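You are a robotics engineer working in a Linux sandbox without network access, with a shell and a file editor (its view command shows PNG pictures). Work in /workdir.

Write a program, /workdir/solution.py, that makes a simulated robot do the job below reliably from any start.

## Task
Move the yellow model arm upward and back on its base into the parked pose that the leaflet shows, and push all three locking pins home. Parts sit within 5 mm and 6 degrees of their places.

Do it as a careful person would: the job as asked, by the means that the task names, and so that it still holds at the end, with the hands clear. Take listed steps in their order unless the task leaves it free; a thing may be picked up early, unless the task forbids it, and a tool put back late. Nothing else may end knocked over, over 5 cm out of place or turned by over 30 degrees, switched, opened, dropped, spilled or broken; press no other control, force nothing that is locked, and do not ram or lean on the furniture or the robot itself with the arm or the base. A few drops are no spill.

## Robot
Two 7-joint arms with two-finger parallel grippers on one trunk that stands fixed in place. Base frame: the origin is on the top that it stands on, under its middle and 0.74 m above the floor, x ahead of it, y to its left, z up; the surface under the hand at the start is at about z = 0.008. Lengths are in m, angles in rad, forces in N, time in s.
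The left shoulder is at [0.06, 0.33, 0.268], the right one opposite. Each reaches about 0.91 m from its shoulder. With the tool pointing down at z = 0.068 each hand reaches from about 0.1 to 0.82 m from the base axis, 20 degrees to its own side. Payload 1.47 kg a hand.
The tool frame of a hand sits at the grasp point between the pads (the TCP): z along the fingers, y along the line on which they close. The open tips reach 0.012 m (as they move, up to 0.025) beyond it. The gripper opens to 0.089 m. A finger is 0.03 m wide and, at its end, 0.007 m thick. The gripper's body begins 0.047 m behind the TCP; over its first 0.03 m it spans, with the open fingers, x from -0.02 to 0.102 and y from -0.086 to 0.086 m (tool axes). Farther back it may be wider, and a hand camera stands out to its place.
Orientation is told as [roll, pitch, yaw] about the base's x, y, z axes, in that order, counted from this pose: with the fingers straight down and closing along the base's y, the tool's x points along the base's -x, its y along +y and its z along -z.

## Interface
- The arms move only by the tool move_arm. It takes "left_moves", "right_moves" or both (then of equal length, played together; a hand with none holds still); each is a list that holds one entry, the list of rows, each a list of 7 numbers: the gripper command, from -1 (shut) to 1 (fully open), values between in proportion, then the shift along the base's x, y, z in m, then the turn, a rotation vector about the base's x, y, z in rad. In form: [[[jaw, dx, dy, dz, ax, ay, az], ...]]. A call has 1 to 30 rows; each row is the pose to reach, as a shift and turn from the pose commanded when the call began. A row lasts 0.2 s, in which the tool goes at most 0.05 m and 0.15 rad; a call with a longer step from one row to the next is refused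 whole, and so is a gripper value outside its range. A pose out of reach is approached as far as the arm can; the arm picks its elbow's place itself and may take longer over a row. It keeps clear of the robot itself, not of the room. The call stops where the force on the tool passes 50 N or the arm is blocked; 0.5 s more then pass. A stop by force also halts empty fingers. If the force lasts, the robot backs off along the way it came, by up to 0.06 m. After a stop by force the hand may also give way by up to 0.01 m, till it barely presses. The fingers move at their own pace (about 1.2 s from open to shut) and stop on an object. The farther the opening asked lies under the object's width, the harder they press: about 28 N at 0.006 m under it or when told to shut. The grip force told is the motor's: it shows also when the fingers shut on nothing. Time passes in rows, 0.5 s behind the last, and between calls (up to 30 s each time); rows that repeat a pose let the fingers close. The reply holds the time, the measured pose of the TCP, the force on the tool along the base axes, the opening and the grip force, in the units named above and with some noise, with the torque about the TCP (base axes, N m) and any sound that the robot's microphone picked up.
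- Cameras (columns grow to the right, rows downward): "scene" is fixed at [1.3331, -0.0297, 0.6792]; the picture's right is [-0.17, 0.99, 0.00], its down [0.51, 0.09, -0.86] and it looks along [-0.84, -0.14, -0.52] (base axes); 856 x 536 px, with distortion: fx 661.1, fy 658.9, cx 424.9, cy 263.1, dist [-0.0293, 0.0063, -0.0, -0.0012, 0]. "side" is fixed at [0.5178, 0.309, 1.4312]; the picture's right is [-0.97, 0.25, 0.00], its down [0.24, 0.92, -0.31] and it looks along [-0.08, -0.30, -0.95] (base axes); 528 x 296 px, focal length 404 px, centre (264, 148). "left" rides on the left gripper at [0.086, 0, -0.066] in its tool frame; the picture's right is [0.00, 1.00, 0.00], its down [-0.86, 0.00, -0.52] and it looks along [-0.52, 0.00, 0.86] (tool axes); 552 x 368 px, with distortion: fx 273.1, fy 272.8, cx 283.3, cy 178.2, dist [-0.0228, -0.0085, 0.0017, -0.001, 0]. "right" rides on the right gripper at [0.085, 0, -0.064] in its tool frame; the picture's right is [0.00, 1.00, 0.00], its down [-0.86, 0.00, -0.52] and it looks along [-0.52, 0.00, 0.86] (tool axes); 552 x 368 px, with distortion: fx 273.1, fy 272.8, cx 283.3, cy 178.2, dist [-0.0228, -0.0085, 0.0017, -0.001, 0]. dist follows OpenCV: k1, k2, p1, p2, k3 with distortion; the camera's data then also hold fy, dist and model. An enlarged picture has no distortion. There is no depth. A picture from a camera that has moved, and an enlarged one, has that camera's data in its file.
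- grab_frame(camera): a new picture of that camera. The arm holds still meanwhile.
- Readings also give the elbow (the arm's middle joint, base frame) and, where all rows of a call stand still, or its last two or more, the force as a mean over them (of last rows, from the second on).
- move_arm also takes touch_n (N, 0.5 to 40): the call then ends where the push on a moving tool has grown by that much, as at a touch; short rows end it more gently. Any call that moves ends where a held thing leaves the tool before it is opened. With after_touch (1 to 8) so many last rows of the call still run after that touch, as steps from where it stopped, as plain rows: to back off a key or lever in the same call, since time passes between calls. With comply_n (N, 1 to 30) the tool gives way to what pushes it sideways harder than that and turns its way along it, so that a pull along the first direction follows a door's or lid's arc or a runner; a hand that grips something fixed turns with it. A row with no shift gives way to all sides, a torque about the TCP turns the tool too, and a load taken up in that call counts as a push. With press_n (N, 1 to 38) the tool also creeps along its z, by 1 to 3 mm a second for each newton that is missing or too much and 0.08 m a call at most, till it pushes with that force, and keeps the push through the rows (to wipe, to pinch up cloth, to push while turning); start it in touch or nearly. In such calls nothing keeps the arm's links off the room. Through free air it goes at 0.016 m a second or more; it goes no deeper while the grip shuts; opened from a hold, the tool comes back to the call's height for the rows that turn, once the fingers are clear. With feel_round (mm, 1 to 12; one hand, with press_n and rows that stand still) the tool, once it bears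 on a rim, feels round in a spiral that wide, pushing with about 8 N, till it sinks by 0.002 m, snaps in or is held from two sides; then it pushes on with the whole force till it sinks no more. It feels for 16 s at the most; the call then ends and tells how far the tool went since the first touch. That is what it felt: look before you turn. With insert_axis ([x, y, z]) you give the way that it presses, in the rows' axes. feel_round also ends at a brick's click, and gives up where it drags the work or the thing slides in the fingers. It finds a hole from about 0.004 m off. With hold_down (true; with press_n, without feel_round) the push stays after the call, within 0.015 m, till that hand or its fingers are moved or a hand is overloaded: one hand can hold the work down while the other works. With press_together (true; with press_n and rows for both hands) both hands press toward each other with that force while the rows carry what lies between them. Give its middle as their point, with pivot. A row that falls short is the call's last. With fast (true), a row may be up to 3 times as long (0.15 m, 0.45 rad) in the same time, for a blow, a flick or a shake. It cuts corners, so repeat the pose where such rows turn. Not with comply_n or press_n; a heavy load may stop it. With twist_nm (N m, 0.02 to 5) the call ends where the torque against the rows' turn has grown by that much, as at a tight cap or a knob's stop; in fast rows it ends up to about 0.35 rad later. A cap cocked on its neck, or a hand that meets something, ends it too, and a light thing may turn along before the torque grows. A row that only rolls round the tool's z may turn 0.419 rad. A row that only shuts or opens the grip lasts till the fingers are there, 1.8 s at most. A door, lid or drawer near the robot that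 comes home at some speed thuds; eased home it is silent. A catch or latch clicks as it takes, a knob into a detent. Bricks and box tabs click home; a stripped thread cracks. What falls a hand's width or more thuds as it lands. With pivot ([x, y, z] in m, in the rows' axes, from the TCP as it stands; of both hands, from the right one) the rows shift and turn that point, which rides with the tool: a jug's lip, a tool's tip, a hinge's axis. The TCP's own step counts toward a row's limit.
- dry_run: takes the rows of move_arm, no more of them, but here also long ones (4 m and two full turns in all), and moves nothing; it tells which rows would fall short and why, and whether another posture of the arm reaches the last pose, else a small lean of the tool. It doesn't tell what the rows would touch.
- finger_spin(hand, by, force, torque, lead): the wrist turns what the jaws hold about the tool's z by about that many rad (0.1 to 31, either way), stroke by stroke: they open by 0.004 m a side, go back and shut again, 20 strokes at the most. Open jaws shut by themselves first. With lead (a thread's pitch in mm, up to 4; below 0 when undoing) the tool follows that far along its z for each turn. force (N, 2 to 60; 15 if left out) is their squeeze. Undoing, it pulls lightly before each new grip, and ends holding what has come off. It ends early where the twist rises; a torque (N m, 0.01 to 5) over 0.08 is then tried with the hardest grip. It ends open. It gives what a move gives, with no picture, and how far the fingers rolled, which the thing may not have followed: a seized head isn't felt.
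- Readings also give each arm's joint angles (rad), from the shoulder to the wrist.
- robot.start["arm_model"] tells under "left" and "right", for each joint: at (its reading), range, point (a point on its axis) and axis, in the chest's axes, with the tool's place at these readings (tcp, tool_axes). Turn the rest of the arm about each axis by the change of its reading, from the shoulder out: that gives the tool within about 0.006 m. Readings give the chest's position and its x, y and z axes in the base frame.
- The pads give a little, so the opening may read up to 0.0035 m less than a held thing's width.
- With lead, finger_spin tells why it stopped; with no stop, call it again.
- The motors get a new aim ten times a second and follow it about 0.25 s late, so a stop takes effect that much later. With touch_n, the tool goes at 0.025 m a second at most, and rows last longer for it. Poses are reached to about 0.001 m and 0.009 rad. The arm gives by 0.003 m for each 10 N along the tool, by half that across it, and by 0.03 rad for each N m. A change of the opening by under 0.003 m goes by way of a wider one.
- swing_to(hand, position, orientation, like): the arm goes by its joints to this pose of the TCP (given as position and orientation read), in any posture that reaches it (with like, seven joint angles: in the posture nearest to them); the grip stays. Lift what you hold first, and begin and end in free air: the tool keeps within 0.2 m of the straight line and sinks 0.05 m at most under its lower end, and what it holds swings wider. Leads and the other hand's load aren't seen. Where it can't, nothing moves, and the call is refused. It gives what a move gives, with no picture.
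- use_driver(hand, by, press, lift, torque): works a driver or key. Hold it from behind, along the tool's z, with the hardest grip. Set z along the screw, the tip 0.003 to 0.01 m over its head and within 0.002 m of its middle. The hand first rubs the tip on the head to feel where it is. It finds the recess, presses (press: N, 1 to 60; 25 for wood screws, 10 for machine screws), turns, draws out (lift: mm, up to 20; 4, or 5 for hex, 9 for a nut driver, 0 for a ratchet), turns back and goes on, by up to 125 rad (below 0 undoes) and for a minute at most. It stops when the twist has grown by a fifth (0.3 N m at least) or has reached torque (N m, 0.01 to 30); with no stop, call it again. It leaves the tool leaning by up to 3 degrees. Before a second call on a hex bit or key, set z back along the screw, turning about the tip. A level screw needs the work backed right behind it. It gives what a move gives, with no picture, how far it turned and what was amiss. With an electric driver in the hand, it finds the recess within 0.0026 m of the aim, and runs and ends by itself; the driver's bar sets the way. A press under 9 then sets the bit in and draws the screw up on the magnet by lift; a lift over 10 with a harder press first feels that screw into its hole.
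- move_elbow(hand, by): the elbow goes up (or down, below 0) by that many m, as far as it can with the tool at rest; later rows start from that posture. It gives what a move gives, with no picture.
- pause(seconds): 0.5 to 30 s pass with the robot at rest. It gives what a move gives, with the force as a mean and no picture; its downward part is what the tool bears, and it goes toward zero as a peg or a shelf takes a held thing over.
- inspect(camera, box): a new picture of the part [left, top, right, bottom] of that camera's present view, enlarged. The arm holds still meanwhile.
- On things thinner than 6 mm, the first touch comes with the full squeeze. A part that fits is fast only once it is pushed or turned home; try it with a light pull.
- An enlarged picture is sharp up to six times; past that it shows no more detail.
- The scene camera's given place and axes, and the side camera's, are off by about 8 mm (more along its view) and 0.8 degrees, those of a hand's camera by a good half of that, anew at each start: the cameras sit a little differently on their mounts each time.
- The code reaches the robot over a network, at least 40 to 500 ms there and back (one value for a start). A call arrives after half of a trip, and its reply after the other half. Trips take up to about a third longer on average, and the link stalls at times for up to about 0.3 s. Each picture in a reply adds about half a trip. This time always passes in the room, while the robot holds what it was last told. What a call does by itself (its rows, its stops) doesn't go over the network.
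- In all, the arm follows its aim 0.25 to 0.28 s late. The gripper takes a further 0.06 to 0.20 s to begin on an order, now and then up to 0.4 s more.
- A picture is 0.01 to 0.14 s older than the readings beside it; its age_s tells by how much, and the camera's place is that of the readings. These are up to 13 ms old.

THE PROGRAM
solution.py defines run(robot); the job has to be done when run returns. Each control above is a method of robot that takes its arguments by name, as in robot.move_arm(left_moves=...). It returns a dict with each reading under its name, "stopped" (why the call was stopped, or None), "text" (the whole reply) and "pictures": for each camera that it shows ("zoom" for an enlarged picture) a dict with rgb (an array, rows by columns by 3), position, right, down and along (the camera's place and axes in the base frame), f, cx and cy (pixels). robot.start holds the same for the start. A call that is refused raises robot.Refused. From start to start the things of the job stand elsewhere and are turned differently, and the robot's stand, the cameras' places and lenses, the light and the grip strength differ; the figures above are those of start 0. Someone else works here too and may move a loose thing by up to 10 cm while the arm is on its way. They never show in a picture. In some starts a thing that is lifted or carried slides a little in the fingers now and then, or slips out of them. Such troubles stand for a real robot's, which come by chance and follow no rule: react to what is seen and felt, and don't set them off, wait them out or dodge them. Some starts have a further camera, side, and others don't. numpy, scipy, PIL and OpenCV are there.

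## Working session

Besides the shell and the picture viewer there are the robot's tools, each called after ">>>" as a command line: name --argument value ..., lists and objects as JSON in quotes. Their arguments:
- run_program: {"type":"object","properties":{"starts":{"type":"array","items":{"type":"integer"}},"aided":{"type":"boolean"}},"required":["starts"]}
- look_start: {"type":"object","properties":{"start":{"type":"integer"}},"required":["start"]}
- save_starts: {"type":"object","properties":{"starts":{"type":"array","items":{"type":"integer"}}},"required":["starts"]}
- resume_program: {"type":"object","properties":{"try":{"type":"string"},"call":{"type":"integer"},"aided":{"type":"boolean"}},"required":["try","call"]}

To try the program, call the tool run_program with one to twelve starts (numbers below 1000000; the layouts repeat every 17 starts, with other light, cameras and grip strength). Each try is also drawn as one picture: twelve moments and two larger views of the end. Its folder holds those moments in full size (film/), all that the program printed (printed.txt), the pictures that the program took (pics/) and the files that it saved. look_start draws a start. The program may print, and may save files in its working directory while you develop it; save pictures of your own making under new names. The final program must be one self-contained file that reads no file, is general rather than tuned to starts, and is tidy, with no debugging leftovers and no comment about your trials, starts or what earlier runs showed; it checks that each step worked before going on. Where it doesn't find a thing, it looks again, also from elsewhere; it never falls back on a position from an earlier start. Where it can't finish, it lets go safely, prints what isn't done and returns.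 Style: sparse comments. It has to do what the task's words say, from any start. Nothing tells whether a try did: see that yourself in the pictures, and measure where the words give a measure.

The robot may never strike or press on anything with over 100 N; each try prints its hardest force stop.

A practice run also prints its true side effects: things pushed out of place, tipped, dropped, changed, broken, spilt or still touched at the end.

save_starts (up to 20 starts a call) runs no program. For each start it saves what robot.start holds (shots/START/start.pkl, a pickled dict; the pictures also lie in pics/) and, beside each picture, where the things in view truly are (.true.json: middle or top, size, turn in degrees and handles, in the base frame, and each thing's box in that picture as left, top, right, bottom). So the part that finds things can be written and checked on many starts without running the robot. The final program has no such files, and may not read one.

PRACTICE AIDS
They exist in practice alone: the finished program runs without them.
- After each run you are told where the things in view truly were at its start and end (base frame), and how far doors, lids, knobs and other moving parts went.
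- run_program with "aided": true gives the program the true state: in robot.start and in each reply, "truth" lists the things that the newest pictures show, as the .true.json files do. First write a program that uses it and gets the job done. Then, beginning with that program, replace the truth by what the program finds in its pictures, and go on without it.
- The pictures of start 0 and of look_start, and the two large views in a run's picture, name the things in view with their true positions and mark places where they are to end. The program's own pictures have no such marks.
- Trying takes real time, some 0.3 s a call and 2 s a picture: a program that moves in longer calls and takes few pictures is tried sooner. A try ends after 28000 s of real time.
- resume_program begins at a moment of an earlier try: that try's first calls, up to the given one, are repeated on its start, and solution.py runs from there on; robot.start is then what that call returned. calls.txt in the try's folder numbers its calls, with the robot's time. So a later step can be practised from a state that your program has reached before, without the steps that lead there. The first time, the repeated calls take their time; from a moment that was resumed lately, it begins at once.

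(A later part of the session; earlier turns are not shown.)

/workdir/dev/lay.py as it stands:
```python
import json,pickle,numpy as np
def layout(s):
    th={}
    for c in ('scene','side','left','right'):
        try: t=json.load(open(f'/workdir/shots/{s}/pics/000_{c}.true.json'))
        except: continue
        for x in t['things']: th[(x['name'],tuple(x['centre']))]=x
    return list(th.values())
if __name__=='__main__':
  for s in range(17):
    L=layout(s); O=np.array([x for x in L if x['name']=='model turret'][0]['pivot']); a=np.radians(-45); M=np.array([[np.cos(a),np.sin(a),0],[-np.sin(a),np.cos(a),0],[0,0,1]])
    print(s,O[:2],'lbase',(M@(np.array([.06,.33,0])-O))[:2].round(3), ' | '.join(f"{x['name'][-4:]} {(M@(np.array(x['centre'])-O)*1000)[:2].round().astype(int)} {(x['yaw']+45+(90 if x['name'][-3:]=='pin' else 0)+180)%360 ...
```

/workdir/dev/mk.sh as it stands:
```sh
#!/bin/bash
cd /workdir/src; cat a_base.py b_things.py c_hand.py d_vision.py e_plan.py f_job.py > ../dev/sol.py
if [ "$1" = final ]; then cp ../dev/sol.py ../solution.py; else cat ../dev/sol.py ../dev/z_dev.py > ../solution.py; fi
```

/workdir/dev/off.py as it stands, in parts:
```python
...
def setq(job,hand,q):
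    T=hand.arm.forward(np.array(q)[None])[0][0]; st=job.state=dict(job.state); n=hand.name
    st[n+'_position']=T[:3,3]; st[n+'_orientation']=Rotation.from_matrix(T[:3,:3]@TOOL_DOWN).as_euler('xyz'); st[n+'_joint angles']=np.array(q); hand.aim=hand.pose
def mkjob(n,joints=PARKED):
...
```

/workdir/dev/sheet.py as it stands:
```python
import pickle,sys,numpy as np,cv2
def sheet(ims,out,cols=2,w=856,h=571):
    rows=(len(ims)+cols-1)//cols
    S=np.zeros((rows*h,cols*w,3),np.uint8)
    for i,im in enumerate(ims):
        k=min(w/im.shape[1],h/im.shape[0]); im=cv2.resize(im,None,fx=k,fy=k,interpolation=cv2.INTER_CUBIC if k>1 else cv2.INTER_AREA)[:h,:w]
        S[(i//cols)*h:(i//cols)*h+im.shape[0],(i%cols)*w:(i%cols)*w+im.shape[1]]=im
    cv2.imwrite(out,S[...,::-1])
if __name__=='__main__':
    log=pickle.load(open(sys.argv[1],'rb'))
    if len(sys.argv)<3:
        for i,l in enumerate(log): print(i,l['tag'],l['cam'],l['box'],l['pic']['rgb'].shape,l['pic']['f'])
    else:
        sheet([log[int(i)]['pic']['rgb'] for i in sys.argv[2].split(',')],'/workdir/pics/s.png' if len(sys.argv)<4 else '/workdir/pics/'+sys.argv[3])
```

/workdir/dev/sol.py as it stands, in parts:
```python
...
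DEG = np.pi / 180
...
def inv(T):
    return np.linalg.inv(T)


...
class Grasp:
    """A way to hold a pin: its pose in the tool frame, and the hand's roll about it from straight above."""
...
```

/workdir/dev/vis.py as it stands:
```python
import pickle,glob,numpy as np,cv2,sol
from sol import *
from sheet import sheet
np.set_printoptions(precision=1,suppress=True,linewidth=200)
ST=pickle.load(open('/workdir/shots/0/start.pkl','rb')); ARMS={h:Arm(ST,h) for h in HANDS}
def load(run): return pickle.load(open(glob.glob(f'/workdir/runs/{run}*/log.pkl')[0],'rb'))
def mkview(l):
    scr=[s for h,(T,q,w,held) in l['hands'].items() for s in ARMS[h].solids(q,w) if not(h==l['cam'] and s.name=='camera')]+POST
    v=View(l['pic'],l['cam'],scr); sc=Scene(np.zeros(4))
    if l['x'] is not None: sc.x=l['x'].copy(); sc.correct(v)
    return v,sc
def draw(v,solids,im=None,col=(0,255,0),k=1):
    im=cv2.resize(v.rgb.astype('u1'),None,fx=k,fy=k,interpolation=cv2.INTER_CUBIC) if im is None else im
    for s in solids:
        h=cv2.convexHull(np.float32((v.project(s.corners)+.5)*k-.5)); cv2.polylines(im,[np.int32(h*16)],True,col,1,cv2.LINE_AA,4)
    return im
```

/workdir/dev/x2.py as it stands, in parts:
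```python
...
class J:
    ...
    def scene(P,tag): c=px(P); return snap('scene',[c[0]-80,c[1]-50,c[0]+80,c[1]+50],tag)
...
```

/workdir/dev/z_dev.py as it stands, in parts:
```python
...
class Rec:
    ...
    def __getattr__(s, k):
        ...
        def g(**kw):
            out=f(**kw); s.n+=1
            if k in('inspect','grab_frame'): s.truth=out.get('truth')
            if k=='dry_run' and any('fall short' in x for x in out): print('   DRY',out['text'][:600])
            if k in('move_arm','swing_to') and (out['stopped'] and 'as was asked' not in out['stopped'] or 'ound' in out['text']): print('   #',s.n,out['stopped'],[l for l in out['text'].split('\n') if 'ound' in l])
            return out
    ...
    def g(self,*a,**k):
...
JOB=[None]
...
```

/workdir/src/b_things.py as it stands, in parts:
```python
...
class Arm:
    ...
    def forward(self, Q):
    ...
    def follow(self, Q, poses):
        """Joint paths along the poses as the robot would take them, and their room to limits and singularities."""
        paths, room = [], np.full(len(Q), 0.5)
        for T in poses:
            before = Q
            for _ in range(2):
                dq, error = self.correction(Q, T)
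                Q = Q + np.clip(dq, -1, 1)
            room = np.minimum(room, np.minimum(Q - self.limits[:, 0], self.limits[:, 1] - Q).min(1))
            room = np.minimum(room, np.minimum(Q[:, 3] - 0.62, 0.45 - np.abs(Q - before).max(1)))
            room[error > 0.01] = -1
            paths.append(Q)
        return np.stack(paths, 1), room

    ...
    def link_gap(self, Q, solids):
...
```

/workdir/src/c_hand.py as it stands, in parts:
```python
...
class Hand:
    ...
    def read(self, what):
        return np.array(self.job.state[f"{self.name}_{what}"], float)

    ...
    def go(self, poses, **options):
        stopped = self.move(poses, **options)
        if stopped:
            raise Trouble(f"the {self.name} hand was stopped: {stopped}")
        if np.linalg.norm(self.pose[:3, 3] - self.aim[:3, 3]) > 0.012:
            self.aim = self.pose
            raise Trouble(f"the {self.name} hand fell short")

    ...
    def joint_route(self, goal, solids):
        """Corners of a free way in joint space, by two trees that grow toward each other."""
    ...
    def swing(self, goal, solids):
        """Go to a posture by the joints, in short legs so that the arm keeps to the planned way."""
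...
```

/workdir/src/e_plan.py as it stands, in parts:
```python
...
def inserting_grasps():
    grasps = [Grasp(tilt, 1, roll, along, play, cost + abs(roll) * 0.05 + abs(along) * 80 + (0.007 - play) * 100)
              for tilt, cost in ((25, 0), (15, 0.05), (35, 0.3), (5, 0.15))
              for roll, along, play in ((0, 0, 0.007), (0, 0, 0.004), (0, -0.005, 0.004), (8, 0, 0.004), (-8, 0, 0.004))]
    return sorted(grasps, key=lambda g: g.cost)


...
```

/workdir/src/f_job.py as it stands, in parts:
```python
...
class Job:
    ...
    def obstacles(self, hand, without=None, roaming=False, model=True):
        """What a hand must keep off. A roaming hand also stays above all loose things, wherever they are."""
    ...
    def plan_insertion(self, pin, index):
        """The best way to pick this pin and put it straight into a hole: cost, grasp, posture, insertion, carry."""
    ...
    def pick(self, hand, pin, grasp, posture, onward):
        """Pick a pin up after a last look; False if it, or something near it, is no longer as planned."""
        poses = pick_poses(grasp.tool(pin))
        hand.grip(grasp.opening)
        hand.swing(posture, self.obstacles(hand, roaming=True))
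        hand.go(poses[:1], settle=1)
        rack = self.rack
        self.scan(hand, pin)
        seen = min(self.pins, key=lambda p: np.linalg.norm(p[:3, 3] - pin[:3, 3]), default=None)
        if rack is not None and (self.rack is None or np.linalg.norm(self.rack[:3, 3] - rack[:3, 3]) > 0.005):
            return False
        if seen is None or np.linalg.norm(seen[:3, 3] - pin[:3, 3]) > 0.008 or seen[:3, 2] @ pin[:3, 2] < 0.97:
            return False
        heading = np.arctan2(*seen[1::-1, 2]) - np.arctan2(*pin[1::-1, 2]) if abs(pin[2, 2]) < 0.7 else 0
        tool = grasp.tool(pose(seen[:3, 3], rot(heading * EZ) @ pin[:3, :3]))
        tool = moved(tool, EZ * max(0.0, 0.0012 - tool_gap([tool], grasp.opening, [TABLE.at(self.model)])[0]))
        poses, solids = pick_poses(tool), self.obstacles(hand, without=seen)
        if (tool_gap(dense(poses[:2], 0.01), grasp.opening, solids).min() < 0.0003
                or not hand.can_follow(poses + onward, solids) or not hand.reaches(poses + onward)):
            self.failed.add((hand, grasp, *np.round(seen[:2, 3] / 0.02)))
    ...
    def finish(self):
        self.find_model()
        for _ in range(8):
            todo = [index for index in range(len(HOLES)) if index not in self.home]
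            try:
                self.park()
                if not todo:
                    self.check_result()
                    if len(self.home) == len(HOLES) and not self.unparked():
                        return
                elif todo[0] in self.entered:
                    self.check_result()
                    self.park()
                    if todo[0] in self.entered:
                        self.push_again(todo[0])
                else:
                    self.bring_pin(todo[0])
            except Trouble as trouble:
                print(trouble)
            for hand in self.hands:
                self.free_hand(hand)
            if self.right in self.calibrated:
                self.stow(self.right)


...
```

View /workdir/pics/s.png

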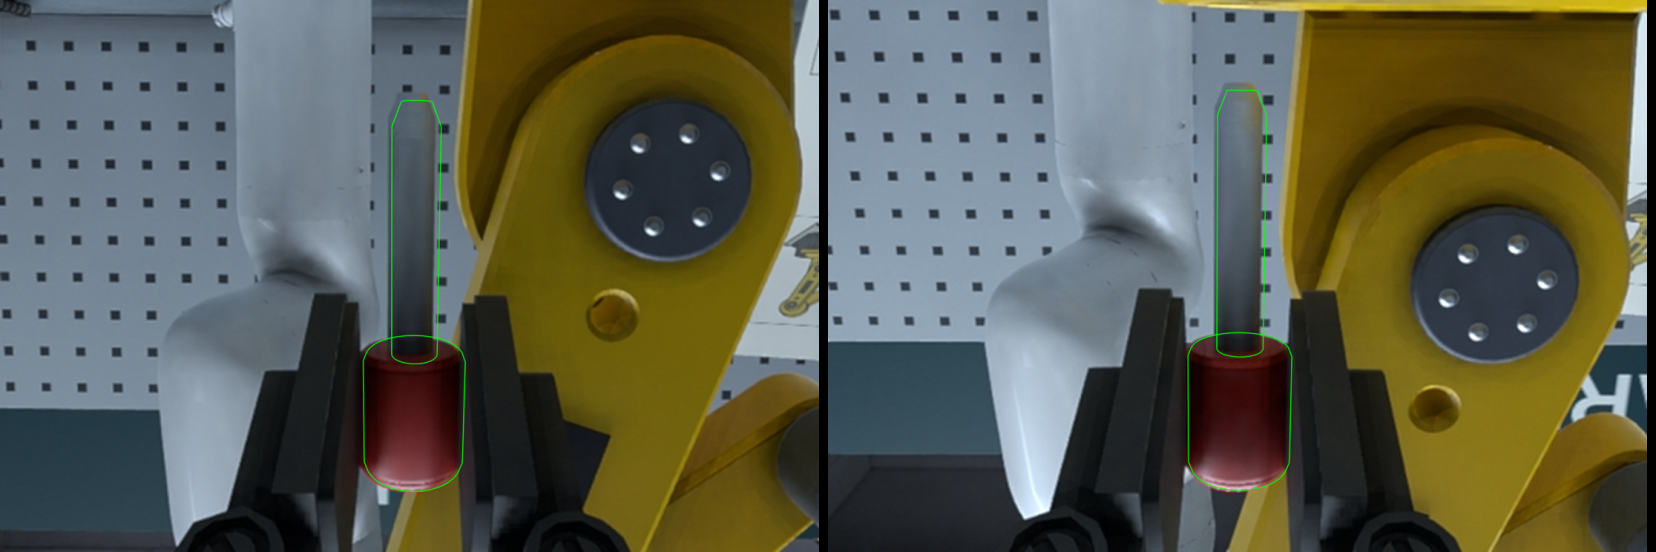

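```bash
cd /workdir; python3 - <<'EOF'
p='dev/z_dev.py'; s=open(p).read()
s=s.replace("            out=f(**kw); s.n+=1\n","""            try: out=f(**kw); s.n+=1
            except s.Refused as e:
                if k=='swing_to': print('   REFUSED',kw['hand'],JOB[0].state[kw['hand']+'_joint angles'],'->',[round(v,2) for v in kw['like']],[round(v,3) for v in kw['position']],e)
                raise
""")
open(p,'w').write(s)
EOF
sed -n 120,136p runs/013_start0/calls.txt; cd dev; cat > t6.py <<'EOF'
from off import *
import vis
L=vis.load('013_start0'); l=[l for l in L if l['n']==137][0]
job=mkjob(0); job.scene.x=l['x']
for h in job.hands: setq(job,h,l['hands'][h.name][1]); job.state[h.name+'_width']=.032
print([p[:3,3] for p in job.pins]); job.pins=job.pins[1:]
job.entered[0]=None; job.home.add(0)
for pin in job.pins:
    plan=job.plan_insertion(pin,1); print(plan[0],plan[2],plan[3].angle/DEG)
    solids=job.obstacles(job.left,roaming=True)
    r=job.left.joint_route(plan[2],solids); print(np.array(r))
    for a,b in zip(r,r[1:]):
        legs = int(np.abs((b - a) * [2, 2, 1.5, 1.5, 1, 1, 0.7]).max() / 0.9) + 1
        Q=np.linspace(a,b,legs+1); print(np.c_[Q,job.left.arm.forward(Q)[0][:,:3,3],job.left.arm.link_gap(Q,solids)])
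EOF
python3 t6.py
```

```text
120 184.5 s move_arm
121 186.3 s move_arm
122 187.6 s move_arm
123 189.0 s move_arm
124 193.9 s move_arm
125 196.2 s move_arm
126 198.2 s swing_to
127 200.1 s swing_to
128 202.1 s swing_to
129 203.1 s move_arm
130 203.1 s grab_frame
131 209.4 s move_arm
132 210.8 s swing_to
133 212.1 s swing_to
134 213.6 s swing_to
135 214.8 s swing_to
136 215.8 s move_arm
[array([0.1, 0.1, 0. ]), array([ 0.2, -0.1,  0. ]), array([0.4, 0.1, 0. ])]
3.9486090177804964 [ 2.   0.5 -0.9  1.9  0.4  1.2  2.8] 300.0
[[ 0.2 -0.3  0.1  2.3  0.6  1.4 -2.2]
 [ 1.8  0.1 -0.7  1.5  0.1  1.3  2.7]
 [ 1.9  0.4 -0.7  1.9  0.3  1.2  2.1]
 [ 2.   0.5 -0.9  1.9  0.4  1.2  2.8]]
[[ 0.2 -0.3  0.1  2.3  0.6  1.4 -2.2  0.3  0.1  0.2  0.1]
 [ 0.6 -0.2 -0.1  2.1  0.5  1.4 -1.   0.3  0.   0.3  0.1]
 [ 1.  -0.1 -0.3  1.9  0.4  1.4  0.3  0.3 -0.   0.3  0.1]
 [ 1.4 -0.  -0.5  1.7  0.3  1.4  1.5  0.3 -0.1  0.4  0.1]
 [ 1.8  0.1 -0.7  1.5  0.1  1.3  2.7  0.3 -0.2  0.4  0.1]]
[[ 1.8  0.1 -0.7  1.5  0.1  1.3  2.7  0.3 -0.2  0.4  0.1]
 [ 1.9  0.4 -0.7  1.9  0.3  1.2  2.1  0.2 -0.1  0.1  0. ]]
[[ 1.9  0.4 -0.7  1.9  0.3  1.2  2.1  0.2 -0.1  0.1  0. ]
 [ 2.   0.5 -0.9  1.9  0.4  1.2  2.8  0.2 -0.1  0.1  0. ]]
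2.867003505610536 [-0.1 -0.8  1.4  2.9  1.9  0.3 -0.9] 239.99999999999997
[[ 0.2 -0.3  0.1  2.3  0.6  1.4 -2.2]
 [-0.1 -0.8  1.4  2.9  1.9  0.3 -0.9]]
[[ 0.2 -0.3  0.1  2.3  0.6  1.4 -2.2  0.3  0.1  0.2  0.1]
 [ 0.1 -0.5  0.6  2.5  1.   1.1 -1.8  0.3 -0.   0.2  0.1]
 [-0.  -0.6  1.   2.7  1.4  0.7 -1.3  0.3 -0.   0.2  0. ]
 [-0.1 -0.8  1.4  2.9  1.9  0.3 -0.9  0.3  0.1  0.1  0. ]]
```

```bash
cd /workdir/dev; python3 - <<'EOF'
import pickle
from sheet import sheet
L=pickle.load(open('../runs/008_start5/log.pkl','rb'))
ids=[i for i,l in enumerate(L) if l['cam']=='left' and l['tag'] in('held','lifted')]
print(ids,[L[i]['box'] for i in ids])
sheet([L[i]['pic']['rgb'] for i in ids[:4]+ids[6:]],'../pics/s.png',2,700,466)
EOF
```

```text
[2, 3, 7, 8, 12, 13, 17, 18] [[190, 80, 380, 230], [190, 80, 380, 230], [190, 80, 380, 230], [190, 80, 380, 230], [130, 120, 430, 368], [130, 120, 430, 368], [130, 120, 430, 368], [130, 120, 430, 368]]
```

View /workdir/pics/s.png

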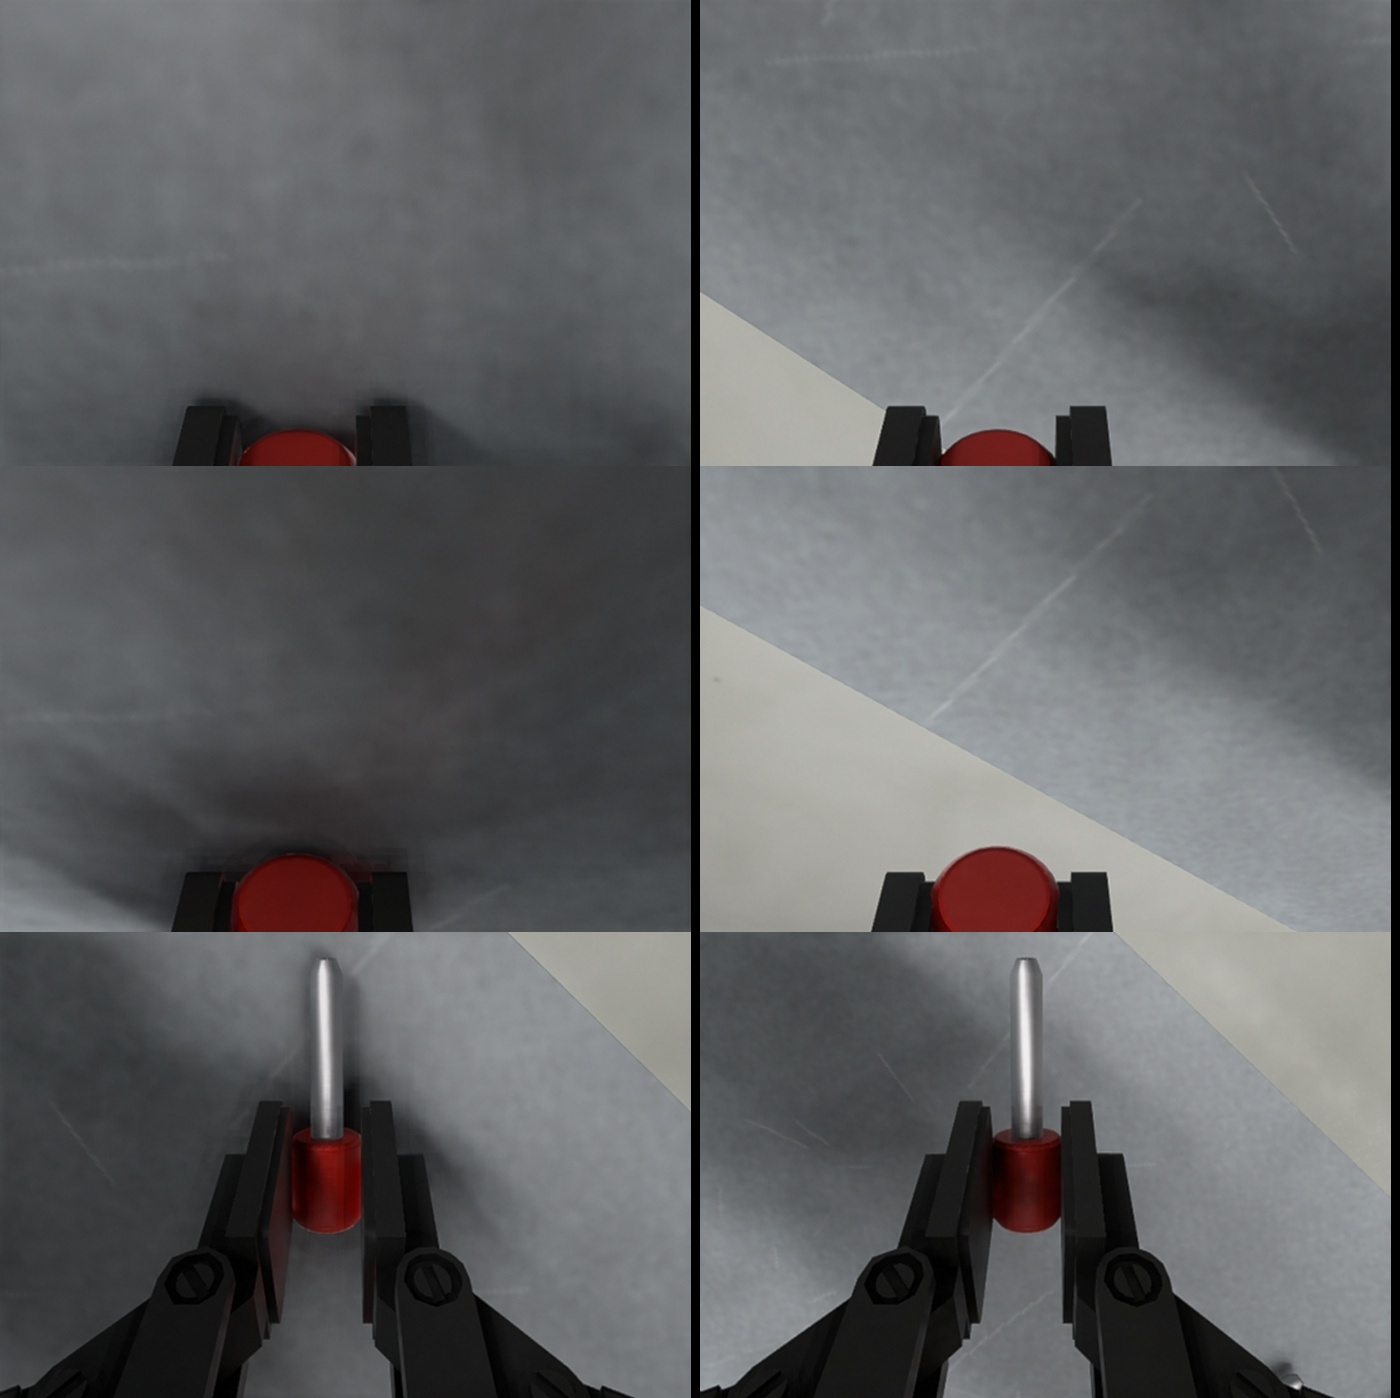

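```bash
cd /workdir; python3 - <<'EOF'
p='src/c_hand.py'; s=open(p).read()
open(p,'w').write(s)
p='src/b_things.py'; s=open(p).read()
s=s.replace("np.minimum(Q[:, 3] - 0.62, 0.45 - np.abs(Q - before).max(1)))","np.minimum(1.15 - np.abs(Q[:, 3] - 1.77), 0.45 - np.abs(Q - before).max(1)))")
open(p,'w').write(s)
EOF
dev/mk.sh; cd dev; cat > t7.py <<'EOF'
from off import *
import sol,sys
side=int(sys.argv[1])
sol.INSERTING=sorted([Grasp(tilt, side, roll, along, play, cost + abs(roll) * 0.05 + abs(along) * 80 + (0.007 - play) * 100)
              for tilt, cost in ((20, 0), (10, 0.05), (30, 0.2), (0, 0.15))
              for roll, along, play in ((0, 0, 0.007), (0, 0, 0.004), (0, -0.005, 0.004), (8, 0, 0.004), (-8, 0, 0.004))],key=lambda g:g.cost)
for n in range(17):
    job=mkjob(n); setq(job,job.left,[0.2,-0.3,0.1,2.3,0.6,1.4,-2.2]); out=[]; t=time.time()
    for pin in job.pins:
        P=inv(job.model)@pin; s=f"({P[0,3]*1000:4.0f},{P[1,3]*1000:4.0f},{np.arctan2(P[1,2],P[0,2])/DEG:4.0f})"
        for i in range(3):
            p=job.plan_insertion(pin,i); s+='    --     ' if p is None else f" {p[0]:.1f}/{np.arcsin(p[1].pin[2,2])/DEG:2.0f}/{p[3].angle/DEG:3.0f}"
        out.append(s)
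    print(f'{n:2}',' |'.join(out),f'{time.time()-t:.0f}s',flush=True)
EOF
export OMP_NUM_THREADS=1; python3 t7.py 1 > /tmp/a1 & python3 t7.py -1 > /tmp/a2; wait; cat /tmp/a1; echo; cat /tmp/a2
```

```text
 0 (-360,   6,-135) 1.4/30/ 30 1.7/20/300 1.6/20/270 |(-202, -83, 149) 4.4/30/ 60    --      2.9/20/270 |(-211, 153,  16)    --         --      0.9/10/240 14s
 1 (-271, -36, 178)    --         --         --      |(-197, 116, 103) 2.1/20/ 90 4.3/30/240 2.3/10/240 |(-102,-133, 180)    --         --         --      14s
 2 (-235, -15,-153)    --         --      2.7/10/270 |(-228, 143, 164) 2.4/20/120 2.3/20/330 1.6/20/270 |(-145, 167, 163) 1.7/20/ 90    --      1.6/10/240 9s
 3 (-182,-134, -27)    --         --         --      |(-216, 127,  -4)    --         --      3.4/ 0/270 |(-118,  22,  91)    --         --         --      2s
 4 (-222, 188,-137) 1.6/20/120 1.0/20/210 0.7/20/240 |(-372, 134, -32)    --         --         --      |(-253, -58,   1)    --         --         --      2s
 5 (-194,-121,  70)    --         --         --      |(-343, 173, 132) 1.9/20/ 30 3.5/20/300 2.0/30/270 |(-167, 104,  77) 1.5/20/ 90    --      1.7/20/270 5s
 6 (-192, -99,  67) 1.6/20/ 90    --      1.8/10/270 |(-154, 115, 167) 2.4/20/ 60 2.5/20/330 3.0/20/330 |(-322, -62, -33)    --         --         --      12s
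 7 (-297, 180, -15)    --         --      2.6/20/300 |(-143, -61,-111)    --         --      2.7/ 0/270 |(-210, 192,-169) 2.0/20/ 60 1.9/20/300 1.5/20/240 7s
 8 (-168, -87,  -3)    --         --      4.2/ 0/270 |(-392, 151,  -7)    --         --         --      |(-221, 159,-168) 2.2/20/ 90 2.2/20/300 1.4/20/270 4s
 9 (-345, 141,  91) 4.1/20/ 60 4.1/30/330 3.9/20/240 |(-234, 182, -74)    --         --         --      |(-211, 233, -87) 0.7/20/ 90 0.4/30/240 0.3/20/270 4s
10 (-394,  12, -55)    --         --         --      |(-195, 153,  93) 1.7/20/ 90 2.7/20/330 2.2/20/270 |(-124, 118, -52) 1.5/20/ 60 1.1/20/210 0.6/20/240 5s
11 (-149, 139,  10) 0.8/20/ 60 2.1/20/300 0.7/20/270 |(-338, 186, -91) 2.0/30/120 1.9/20/300 1.4/20/270 |(-231, -34, 155) 3.6/20/ 60    --      2.7/10/240 11s
12 (-212,-135,-132)    --         --      1.0/10/270 |(-402,  22, -33)    --         --         --      |(-354,  36, 109) 1.9/20/ 90 2.1/20/330 2.2/20/270 9s
13 (-171, -47,-114) 2.7/30/ 90 2.0/30/240 1.9/20/300 |(-285, -64,-167)    --         --         --      |(-181,   3,-145)    --         --         --      4s
14 (-176, 123, 148) 2.9/20/ 90    --      2.1/10/240 |(-321, 124,  30)    --         --         --      |(-434, -10, -14)    --         --         --      5s
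15 (-141, -20,  63) 2.2/20/120    --      4.6/ 0/210 |(-281, 270,-113)    --      2.2/30/240 2.1/30/270 |(-349,  46,-132)    --      2.4/20/300 1.6/20/270 14s
16 (-206, -55,  34) 1.7/20/ 60    --      1.5/10/270 |(-185, 128,   2)    --      4.1/30/240 0.7/10/240 |(-295, 151,  87) 1.7/30/ 90 2.4/20/330 2.2/10/240 13s

 0 (-360,   6,-135) 2.7/30/ 90 1.9/20/240 1.3/20/270 |(-202, -83, 149) 2.4/20/ 90    --      1.8/10/240 |(-211, 153,  16) 0.8/10/ 90    --      1.1/10/270 15s
 1 (-271, -36, 178)    --         --         --      |(-197, 116, 103) 1.9/20/120 2.4/20/240 1.7/10/270 |(-102,-133, 180)    --         --         --      15s
 2 (-235, -15,-153)    --         --      1.4/10/270 |(-228, 143, 164) 1.6/20/120 0.9/20/300 0.7/20/240 |(-145, 167, 163) 0.9/20/ 90 0.9/20/300 0.7/20/240 5s
 3 (-182,-134, -27)    --         --         --      |(-216, 127,  -4) 2.8/ 0/ 90    --      3.0/ 0/270 |(-118,  22,  91)    --         --         --      3s
 4 (-222, 188,-137) 1.4/30/120 0.9/20/240 0.5/20/240 |(-372, 134, -32)    --         --         --      |(-253, -58,   1)    --         --         --      2s
 5 (-194,-121,  70)    --         --         --      |(-343, 173, 132) 1.7/20/ 30 1.8/20/240 1.6/20/270 |(-167, 104,  77) 1.2/20/ 90 2.6/20/240 1.3/10/270 5s
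 6 (-192, -99,  67) 1.3/20/ 90    --      1.9/10/240 |(-154, 115, 167) 1.7/10/ 90 1.9/20/300 1.5/10/270 |(-322, -62, -33)    --         --         --      10s
 7 (-297, 180, -15) 2.5/ 0/ 90 4.6/30/330 2.5/20/300 |(-143, -61,-111)    --         --      3.0/ 0/270 |(-210, 192,-169) 0.9/20/ 90 0.6/20/330 0.6/20/270 11s
 8 (-168, -87,  -3)    --         --         --      |(-392, 151,  -7)    --         --         --      |(-221, 159,-168) 1.7/20/120 0.7/20/300 0.5/20/240 1s
 9 (-345, 141,  91) 3.8/30/ 60 3.8/30/270 2.4/10/270 |(-234, 182, -74)    --         --         --      |(-211, 233, -87) 1.9/10/  0 0.7/20/300 0.5/20/240 6s
10 (-394,  12, -55)    --         --         --      |(-195, 153,  93) 1.5/20/ 90 2.2/20/240 1.8/20/270 |(-124, 118, -52) 2.4/20/ 90 1.2/20/240 0.8/20/240 5s
11 (-149, 139,  10) 0.9/20/ 90 1.9/20/240 1.7/20/240 |(-338, 186, -91) 1.5/30/ 90 0.9/30/240 1.3/20/270 |(-231, -34, 155) 2.7/20/ 60    --      1.8/10/270 12s
12 (-212,-135,-132) 4.1/20/ 90 2.4/20/300 1.3/10/270 |(-402,  22, -33)    --         --         --      |(-354,  36, 109) 1.6/20/ 90 1.9/20/330 1.7/20/270 12s
13 (-171, -47,-114) 2.7/30/ 90 2.0/20/300 1.9/10/300 |(-285, -64,-167)    --      1.3/20/330 1.3/20/300 |(-181,   3,-145)    --         --         --      10s
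14 (-176, 123, 148) 1.9/10/ 90    --      1.4/10/270 |(-321, 124,  30)    --         --         --      |(-434, -10, -14)    --         --         --      6s
15 (-141, -20,  63) 3.3/ 0/ 60    --      3.8/ 0/270 |(-281, 270,-113)    --      2.8/30/270 2.7/30/270 |(-349,  46,-132)    --         --      1.6/20/270 9s
16 (-206, -55,  34) 1.6/ 0/ 60    --      1.8/ 0/270 |(-185, 128,   2) 1.9/20/ 60 2.2/20/300 2.1/10/270 |(-295, 151,  87) 2.0/10/ 90 2.1/20/300 2.1/20/240 11s
```

```bash
cd /workdir; python3 - <<'EOF'
p='src/e_plan.py'; s=open(p).read()
s=s.replace("Grasp(tilt, 1, roll, along, play, cost + abs(roll)","Grasp(tilt, -1, roll, along, play, cost + abs(roll)")
s=s.replace("((25, 0), (15, 0.05), (35, 0.3), (5, 0.15))","((20, 0), (10, 0.05), (30, 0.3), (0, 0.15))")
open(p,'w').write(s)
p='src/f_job.py'; s=open(p).read()
s=s.replace('''        hand.swing(posture, self.obstacles(hand, roaming=True))
        hand.go(poses[:1], settle=1)
        rack = self.rack
''','''        try:
            hand.swing(posture, self.obstacles(hand, roaming=True))
            hand.go(poses[:1], settle=1)
        except Trouble:
            self.failed.add((hand, grasp, *np.round(pin[:2, 3] / 0.02)))
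            raise
        rack = self.rack
''')
s=s.replace("for _ in range(8):\n            todo = [","for _ in range(14):\n            todo = [")
open(p,'w').write(s)
EOF
dev/mk.sh
```

```text
(no output)
```

>>> run_program --starts '[2,5]' --aided true

```text
start 2: the program ran to its end; ended at 350 s after 222 calls; force stops 0; side effects: none; picture: runs/014_start2/film.png
truly, at the start (base frame, m): locking pin middle [0.127, 0.049, 0.009], turned 72.0 degrees; locking pin middle [0.254, 0.169, 0.009], turned 29.0 degrees; locking pin middle [0.33, 0.127, 0.009], turned 28.0 degrees; model forearm middle [0.468, -0.174, 0.196], turned to -98.0 degrees (shut -148.0, open -60.0); model wrist middle [0.522, -0.162, 0.08], turned to -27.0 degrees (shut -50.0, open 35.0); model upper arm middle [0.389, -0.12, 0.172], turned to -55.0 degrees (shut -55.0, open 18.0); model turret middle [0.319, -0.121, 0.1], turned to 28.0 degrees (shut -40.0, open 60.0); locking pin rack middle [0.191, 0.092, 0.017], turned 135.0 degrees
truly, at the end (base frame, m): locking pin middle [0.304, -0.073, 0.26], turned 135.0 degrees; locking pin middle [0.328, -0.097, 0.157], turned 136.0 degrees; locking pin middle [0.325, -0.04, 0.062], turned -55.0 degrees; model upper arm middle [0.317, -0.087, 0.201], turned to 18.3 degrees (shut -55.0, open 18.0); model forearm middle [0.294, -0.105, 0.268], turned to -148.3 degrees (shut -148.0, open -60.0); locking pin rack middle [0.191, 0.092, 0.017], turned 135.0 degrees; model turret middle [0.316, -0.118, 0.1], turned to -0.0 degrees (shut -40.0, open 60.0); model wrist middle [0.386, -0.158, 0.197], turned to 34.4 degrees (shut -50.0, open 35.0); leaflet middle [0.461, -0.607, 0.133], turned 131.0 degrees
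truly, parts that move: model forearm turns from -148 (shut) to -60 (open) degrees: -98 at the start, -148.3 to -98 on the way, -148.3 at the end; model wrist turns from -50 (shut) to 35 (open) degrees: -27 at the start, -27.2 to 35.3 on the way, 34.4 at the end; model upper arm turns from -55 (shut) to 18 (open) degrees: -55 at the start, -55 to 18.3 on the way, 18.3 at the end; model turret turns from -40 (shut) to 60 (open) degrees: 28 at the start, -0.1 to 29.2 on the way, -0 at the end
5]
[136 202s cpu0.1] measure_pin left  [-230.6  135.1    9.1] h177 r-3 err [-0.4  0.  -0. ] tilt 87.4/85 yaw -1.6
[136 202s cpu0.3] scan left  pins 2 rack [-240.    49.5]
[136 202s cpu0.5] plan_insertion 1  None
[136 202s cpu0.4] plan_insertion 1  cost 0.82 tilt 20 roll 0 open 0.032 psi 300
[142 210s cpu0.1] measure_pin left  [-231.3  135.3    9.1] h177 r-5 err [-1.   0.5 -0.9] tilt 85.2/85 yaw -1.1
[142 210s cpu0.3] scan left  pins 2 rack [-239.5   49.9]
   guarded 5 ok short 0.2 F [-0.5 -0.2  0.2]
   guarded 5 ok short 0.8 F [ 0.3  0.7 -0.1]
[148 219s cpu0.3] pick left  True w 0.0179
   held: sup 0.55 shift [-0.1  0.   1.6] pitch 2.1 err [-2.4 -2.4 -0.3] tilt 88.7/89 yaw 1.4
   guarded 5 ok short 0.2 F [-0.4 -0.7 -0.1]
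[154 235s cpu1.2] insert 1  depth 28.3
   guarded 6 STOP short 11.1 F [0.5 1.2 0.2]
[158 245s cpu0.0] push_home 1  
[162 250s cpu0.2] scan left  pins 1 rack [-239.9   49.9]
[162 250s cpu1.0] plan_insertion 2  cost 1.53 tilt 10 roll 0 open 0.032 psi 270
[169 260s cpu0.1] measure_pin left  [-235.   -15.7    9.1] h-153 r-1 err [ 0.1  0.  -0.3] tilt 89.3/90 yaw 0.1
[169 260s cpu0.3] scan left  pins 1 rack [-239.6   49.7]
   guarded 5 ok short 0.2 F [ 0.1  0.  -0.3]
   guarded 5 ok short 0.8 F [-0.1  0.5  0.9]
[175 268s cpu0.3] pick left  True w 0.018
[178 275s cpu1.1] insert 2 FAIL 
the pin does not sit in the fingers as it should
   guarded 3 STOP short 1.3 F [-0.8  0.1  0.1]
[182 287s cpu0.0] lay_down left  
[188 294s cpu0.1] measure_pin left  [-180.6  159.7    9.1] h-90 r-1 err [ 0.1 -0.1 -0.2] tilt 89.4/90 yaw -0.1
[188 294s cpu0.3] scan left  pins 1 rack [-239.7   49.3]
[188 294s cpu0.1] plan_insertion 2  cost 0.60 tilt 20 roll 0 open 0.032 psi 240
[195 304s cpu0.1] measure_pin left  [-180.7  158.7    9.1] h-90 r-1 err [-0.7 -0.7 -0.2] tilt 89.5/90 yaw -0.3
[195 304s cpu0.2] scan left  pins 1 rack [-240.2   50.3]
   guarded 5 ok short 0.7 F [-0.3  0.1 -0.6]
   guarded 5 ok short 0.9 F [ 0.6 -0.7  0.2]
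[201 312s cpu0.3] pick left  True w 0.0181
   held: sup 0.63 shift [0.3 0.  2.2] pitch -0.7 err [-2.  -1.9  0.1] tilt 89.4/91 yaw 0.9
   guarded 5 ok short 0.7 F [-0.1  0.7 -0.3]
[207 328s cpu1.2] insert 2  depth 28.8
   guarded 6 STOP short 11.1 F [0.7 1.8 0.6]
[211 338s cpu0.0] push_home 2  
[219 349s cpu0.3] measure_joints  [   0.1   18.4 -148.3   36. ] [-0.0, 18.3, -148.3, 34.4] [ 325.  -113.2   -0.1]
   seated 0.04500000000000003
   seated 0.04400000000000003
   seated 0.04500000000000003
[222 349s cpu0.5] check_result  
done {0, 1, 2}

start 5: the program ran to its end; ended at 422 s after 271 calls; force stops 0; side effects: none; picture: runs/014_start5/film.png
truly, at the start (base frame, m): locking pin middle [0.193, -0.123, 0.009], turned -65.0 degrees; locking pin middle [0.277, 0.203, 0.009], turned -3.0 degrees; locking pin middle [0.37, 0.019, 0.009], turned -58.0 degrees; model forearm middle [0.538, -0.245, 0.196], turned to -98.0 degrees (shut -148.0, open -60.0); model upper arm middle [0.46, -0.19, 0.172], turned to -55.0 degrees (shut -55.0, open 18.0); model turret middle [0.39, -0.192, 0.1], turned to 28.0 degrees (shut -40.0, open 60.0); model wrist middle [0.593, -0.233, 0.08], turned to -27.0 degrees (shut -50.0, open 35.0); locking pin rack middle [0.177, -0.047, 0.017], turned 116.0 degrees
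truly, at the end (base frame, m): locking pin middle [0.374, -0.144, 0.26], turned 135.0 degrees; locking pin middle [0.398, -0.168, 0.157], turned 135.0 degrees; locking pin middle [0.396, -0.111, 0.062], turned -56.0 degrees; model upper arm middle [0.388, -0.158, 0.201], turned to 18.3 degrees (shut -55.0, open 18.0); model forearm middle [0.364, -0.175, 0.268], turned to -148.3 degrees (shut -148.0, open -60.0); model turret middle [0.387, -0.188, 0.1], turned to 0.1 degrees (shut -40.0, open 60.0); model wrist middle [0.456, -0.228, 0.197], turned to 34.2 degrees (shut -50.0, open 35.0); locking pin rack middle [0.177, -0.047, 0.017], turned 116.0 degrees; leaflet middle [0.668, -0.671, 0.133], turned 116.0 degrees
truly, parts that move: model forearm turns from -148 (shut) to -60 (open) degrees: -98 at the start, -148.3 to -98 on the way, -148.3 at the end; model upper arm turns from -55 (shut) to 18 (open) degrees: -55 at the start, -55 to 18.3 on the way, 18.3 at the end; model turret turns from -40 (shut) to 60 (open) degrees: 28 at the start, -0.1 to 29.8 on the way, 0.1 at the end; model wrist turns from -50 (shut) to 35 (open) degrees: -27 at the start, -27.2 to 35.3 on the way, 34.2 at the end
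-57.5]
   guarded 5 ok short 0.6 F [ 0.2 -0.3 -0.4]
   guarded 5 ok short 0.8 F [-0.6 -0.1 -1.5]
[185 281s cpu0.6] pick left  True w 0.0181
   guarded 3 STOP short 2.3 F [-0.2  0.1  0. ]
[189 292s cpu0.0] lay_down left  
[189 292s cpu3.6] shift_pin 2  
[194 297s cpu0.1] measure_pin left  [-260.6   61.     9.6] h1 r-0 err [ 0.9  1.4 -0. ] tilt 89.9/90 yaw -0.2
[194 297s cpu0.3] scan left  pins 1 rack [-252.2  -57. ]
[194 297s cpu2.8] plan_insertion 2  cost 2.07 tilt 0 roll 0 open 0.032 psi 330
[203 309s cpu0.1] measure_pin left  [-260.2   60.5    9.6] h1 r0 err [0.8 0.7 0.1] tilt 89.7/90 yaw -0.2
[203 309s cpu0.3] scan left  pins 1 rack [-252.4  -57.2]
   guarded 5 ok short 0.1 F [-1.  -0.3 -0.3]
   guarded 5 ok short 0.3 F [ 0.6 -0.2  0. ]
[209 317s cpu0.3] pick left  True w 0.0176
   held: sup 0.70 shift [-3.7  0.  -3.6] pitch 16.4 err [ 3.9  2.7 -0.4] tilt 86.3/89 yaw 16.2
   guarded 5 STOP short 30.1 F [ 0.   0.6 -0.9]
   held: sup 0.71 shift [0.1 0.  0.8] pitch -1.1 err [3.7 1.4 0.2] tilt 90.0/92 yaw 6.0
   guarded 5 STOP short 29.9 F [ 0.2  0.6 -0.3]
   held: sup 0.76 shift [-0.5  0.  -0.9] pitch 0.3 err [ 3.5  2.7 -0.1] tilt 89.8/92 yaw 6.1
   guarded 5 STOP short 29.3 F [ 0.2  0.2 -0.1]
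   held: sup 0.57 shift [-1.4  0.  -2.7] pitch 4.1 err [5.6 4.6 0.4] tilt 89.5/93 yaw 8.7
[224 340s cpu4.2] insert 2 FAIL 
the pin has slid too far in the fingers
   guarded 3 STOP short 1.0 F [-0.6  0.1  0.8]
[229 361s cpu0.0] lay_down left  
[237 368s cpu0.1] measure_pin left  [-201.1   74.3    9.6] h89 r-0 err [ 0.3  1.5 -0.1] tilt 89.7/90 yaw -0.6
[237 368s cpu0.3] scan left  pins 1 rack [-252.  -57.]
[237 368s cpu0.8] plan_insertion 2  cost 1.52 tilt 20 roll 0 open 0.032 psi 240
[243 375s cpu0.1] measure_pin left  [-200.8   74.     9.6] h90 r-0 err [ 0.2  1.  -0.1] tilt 89.8/90 yaw -0.3
[243 375s cpu0.3] scan left  pins 1 rack [-252.  -57.]
   guarded 5 ok short 0.8 F [-0.6  0.   0. ]
   guarded 5 ok short 1.0 F [0.3 0.3 0.1]
[249 383s cpu0.3] pick left  True w 0.0176
   held: sup 0.67 shift [0.4 0.  1.6] pitch -0.5 err [-2.1 -1.3 -0.7] tilt 89.6/90 yaw 0.2
   guarded 5 ok short 0.6 F [ 0.3 -0.4  0. ]
[256 401s cpu1.3] insert 2  depth 27.8
   guarded 6 STOP short 10.8 F [1.1 0.6 0.3]
[260 411s cpu0.0] push_home 2  
[268 422s cpu0.3] measure_joints  [   0.    18.4 -148.2   34. ] [0.1, 18.3, -148.3, 34.2] [ 396.2 -183.8   -0.6]
   seated 0.04500000000000003
   seated 0.04400000000000003
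   seated 0.04500000000000003
[271 422s cpu0.5] check_result  
done {0, 1, 2}
```

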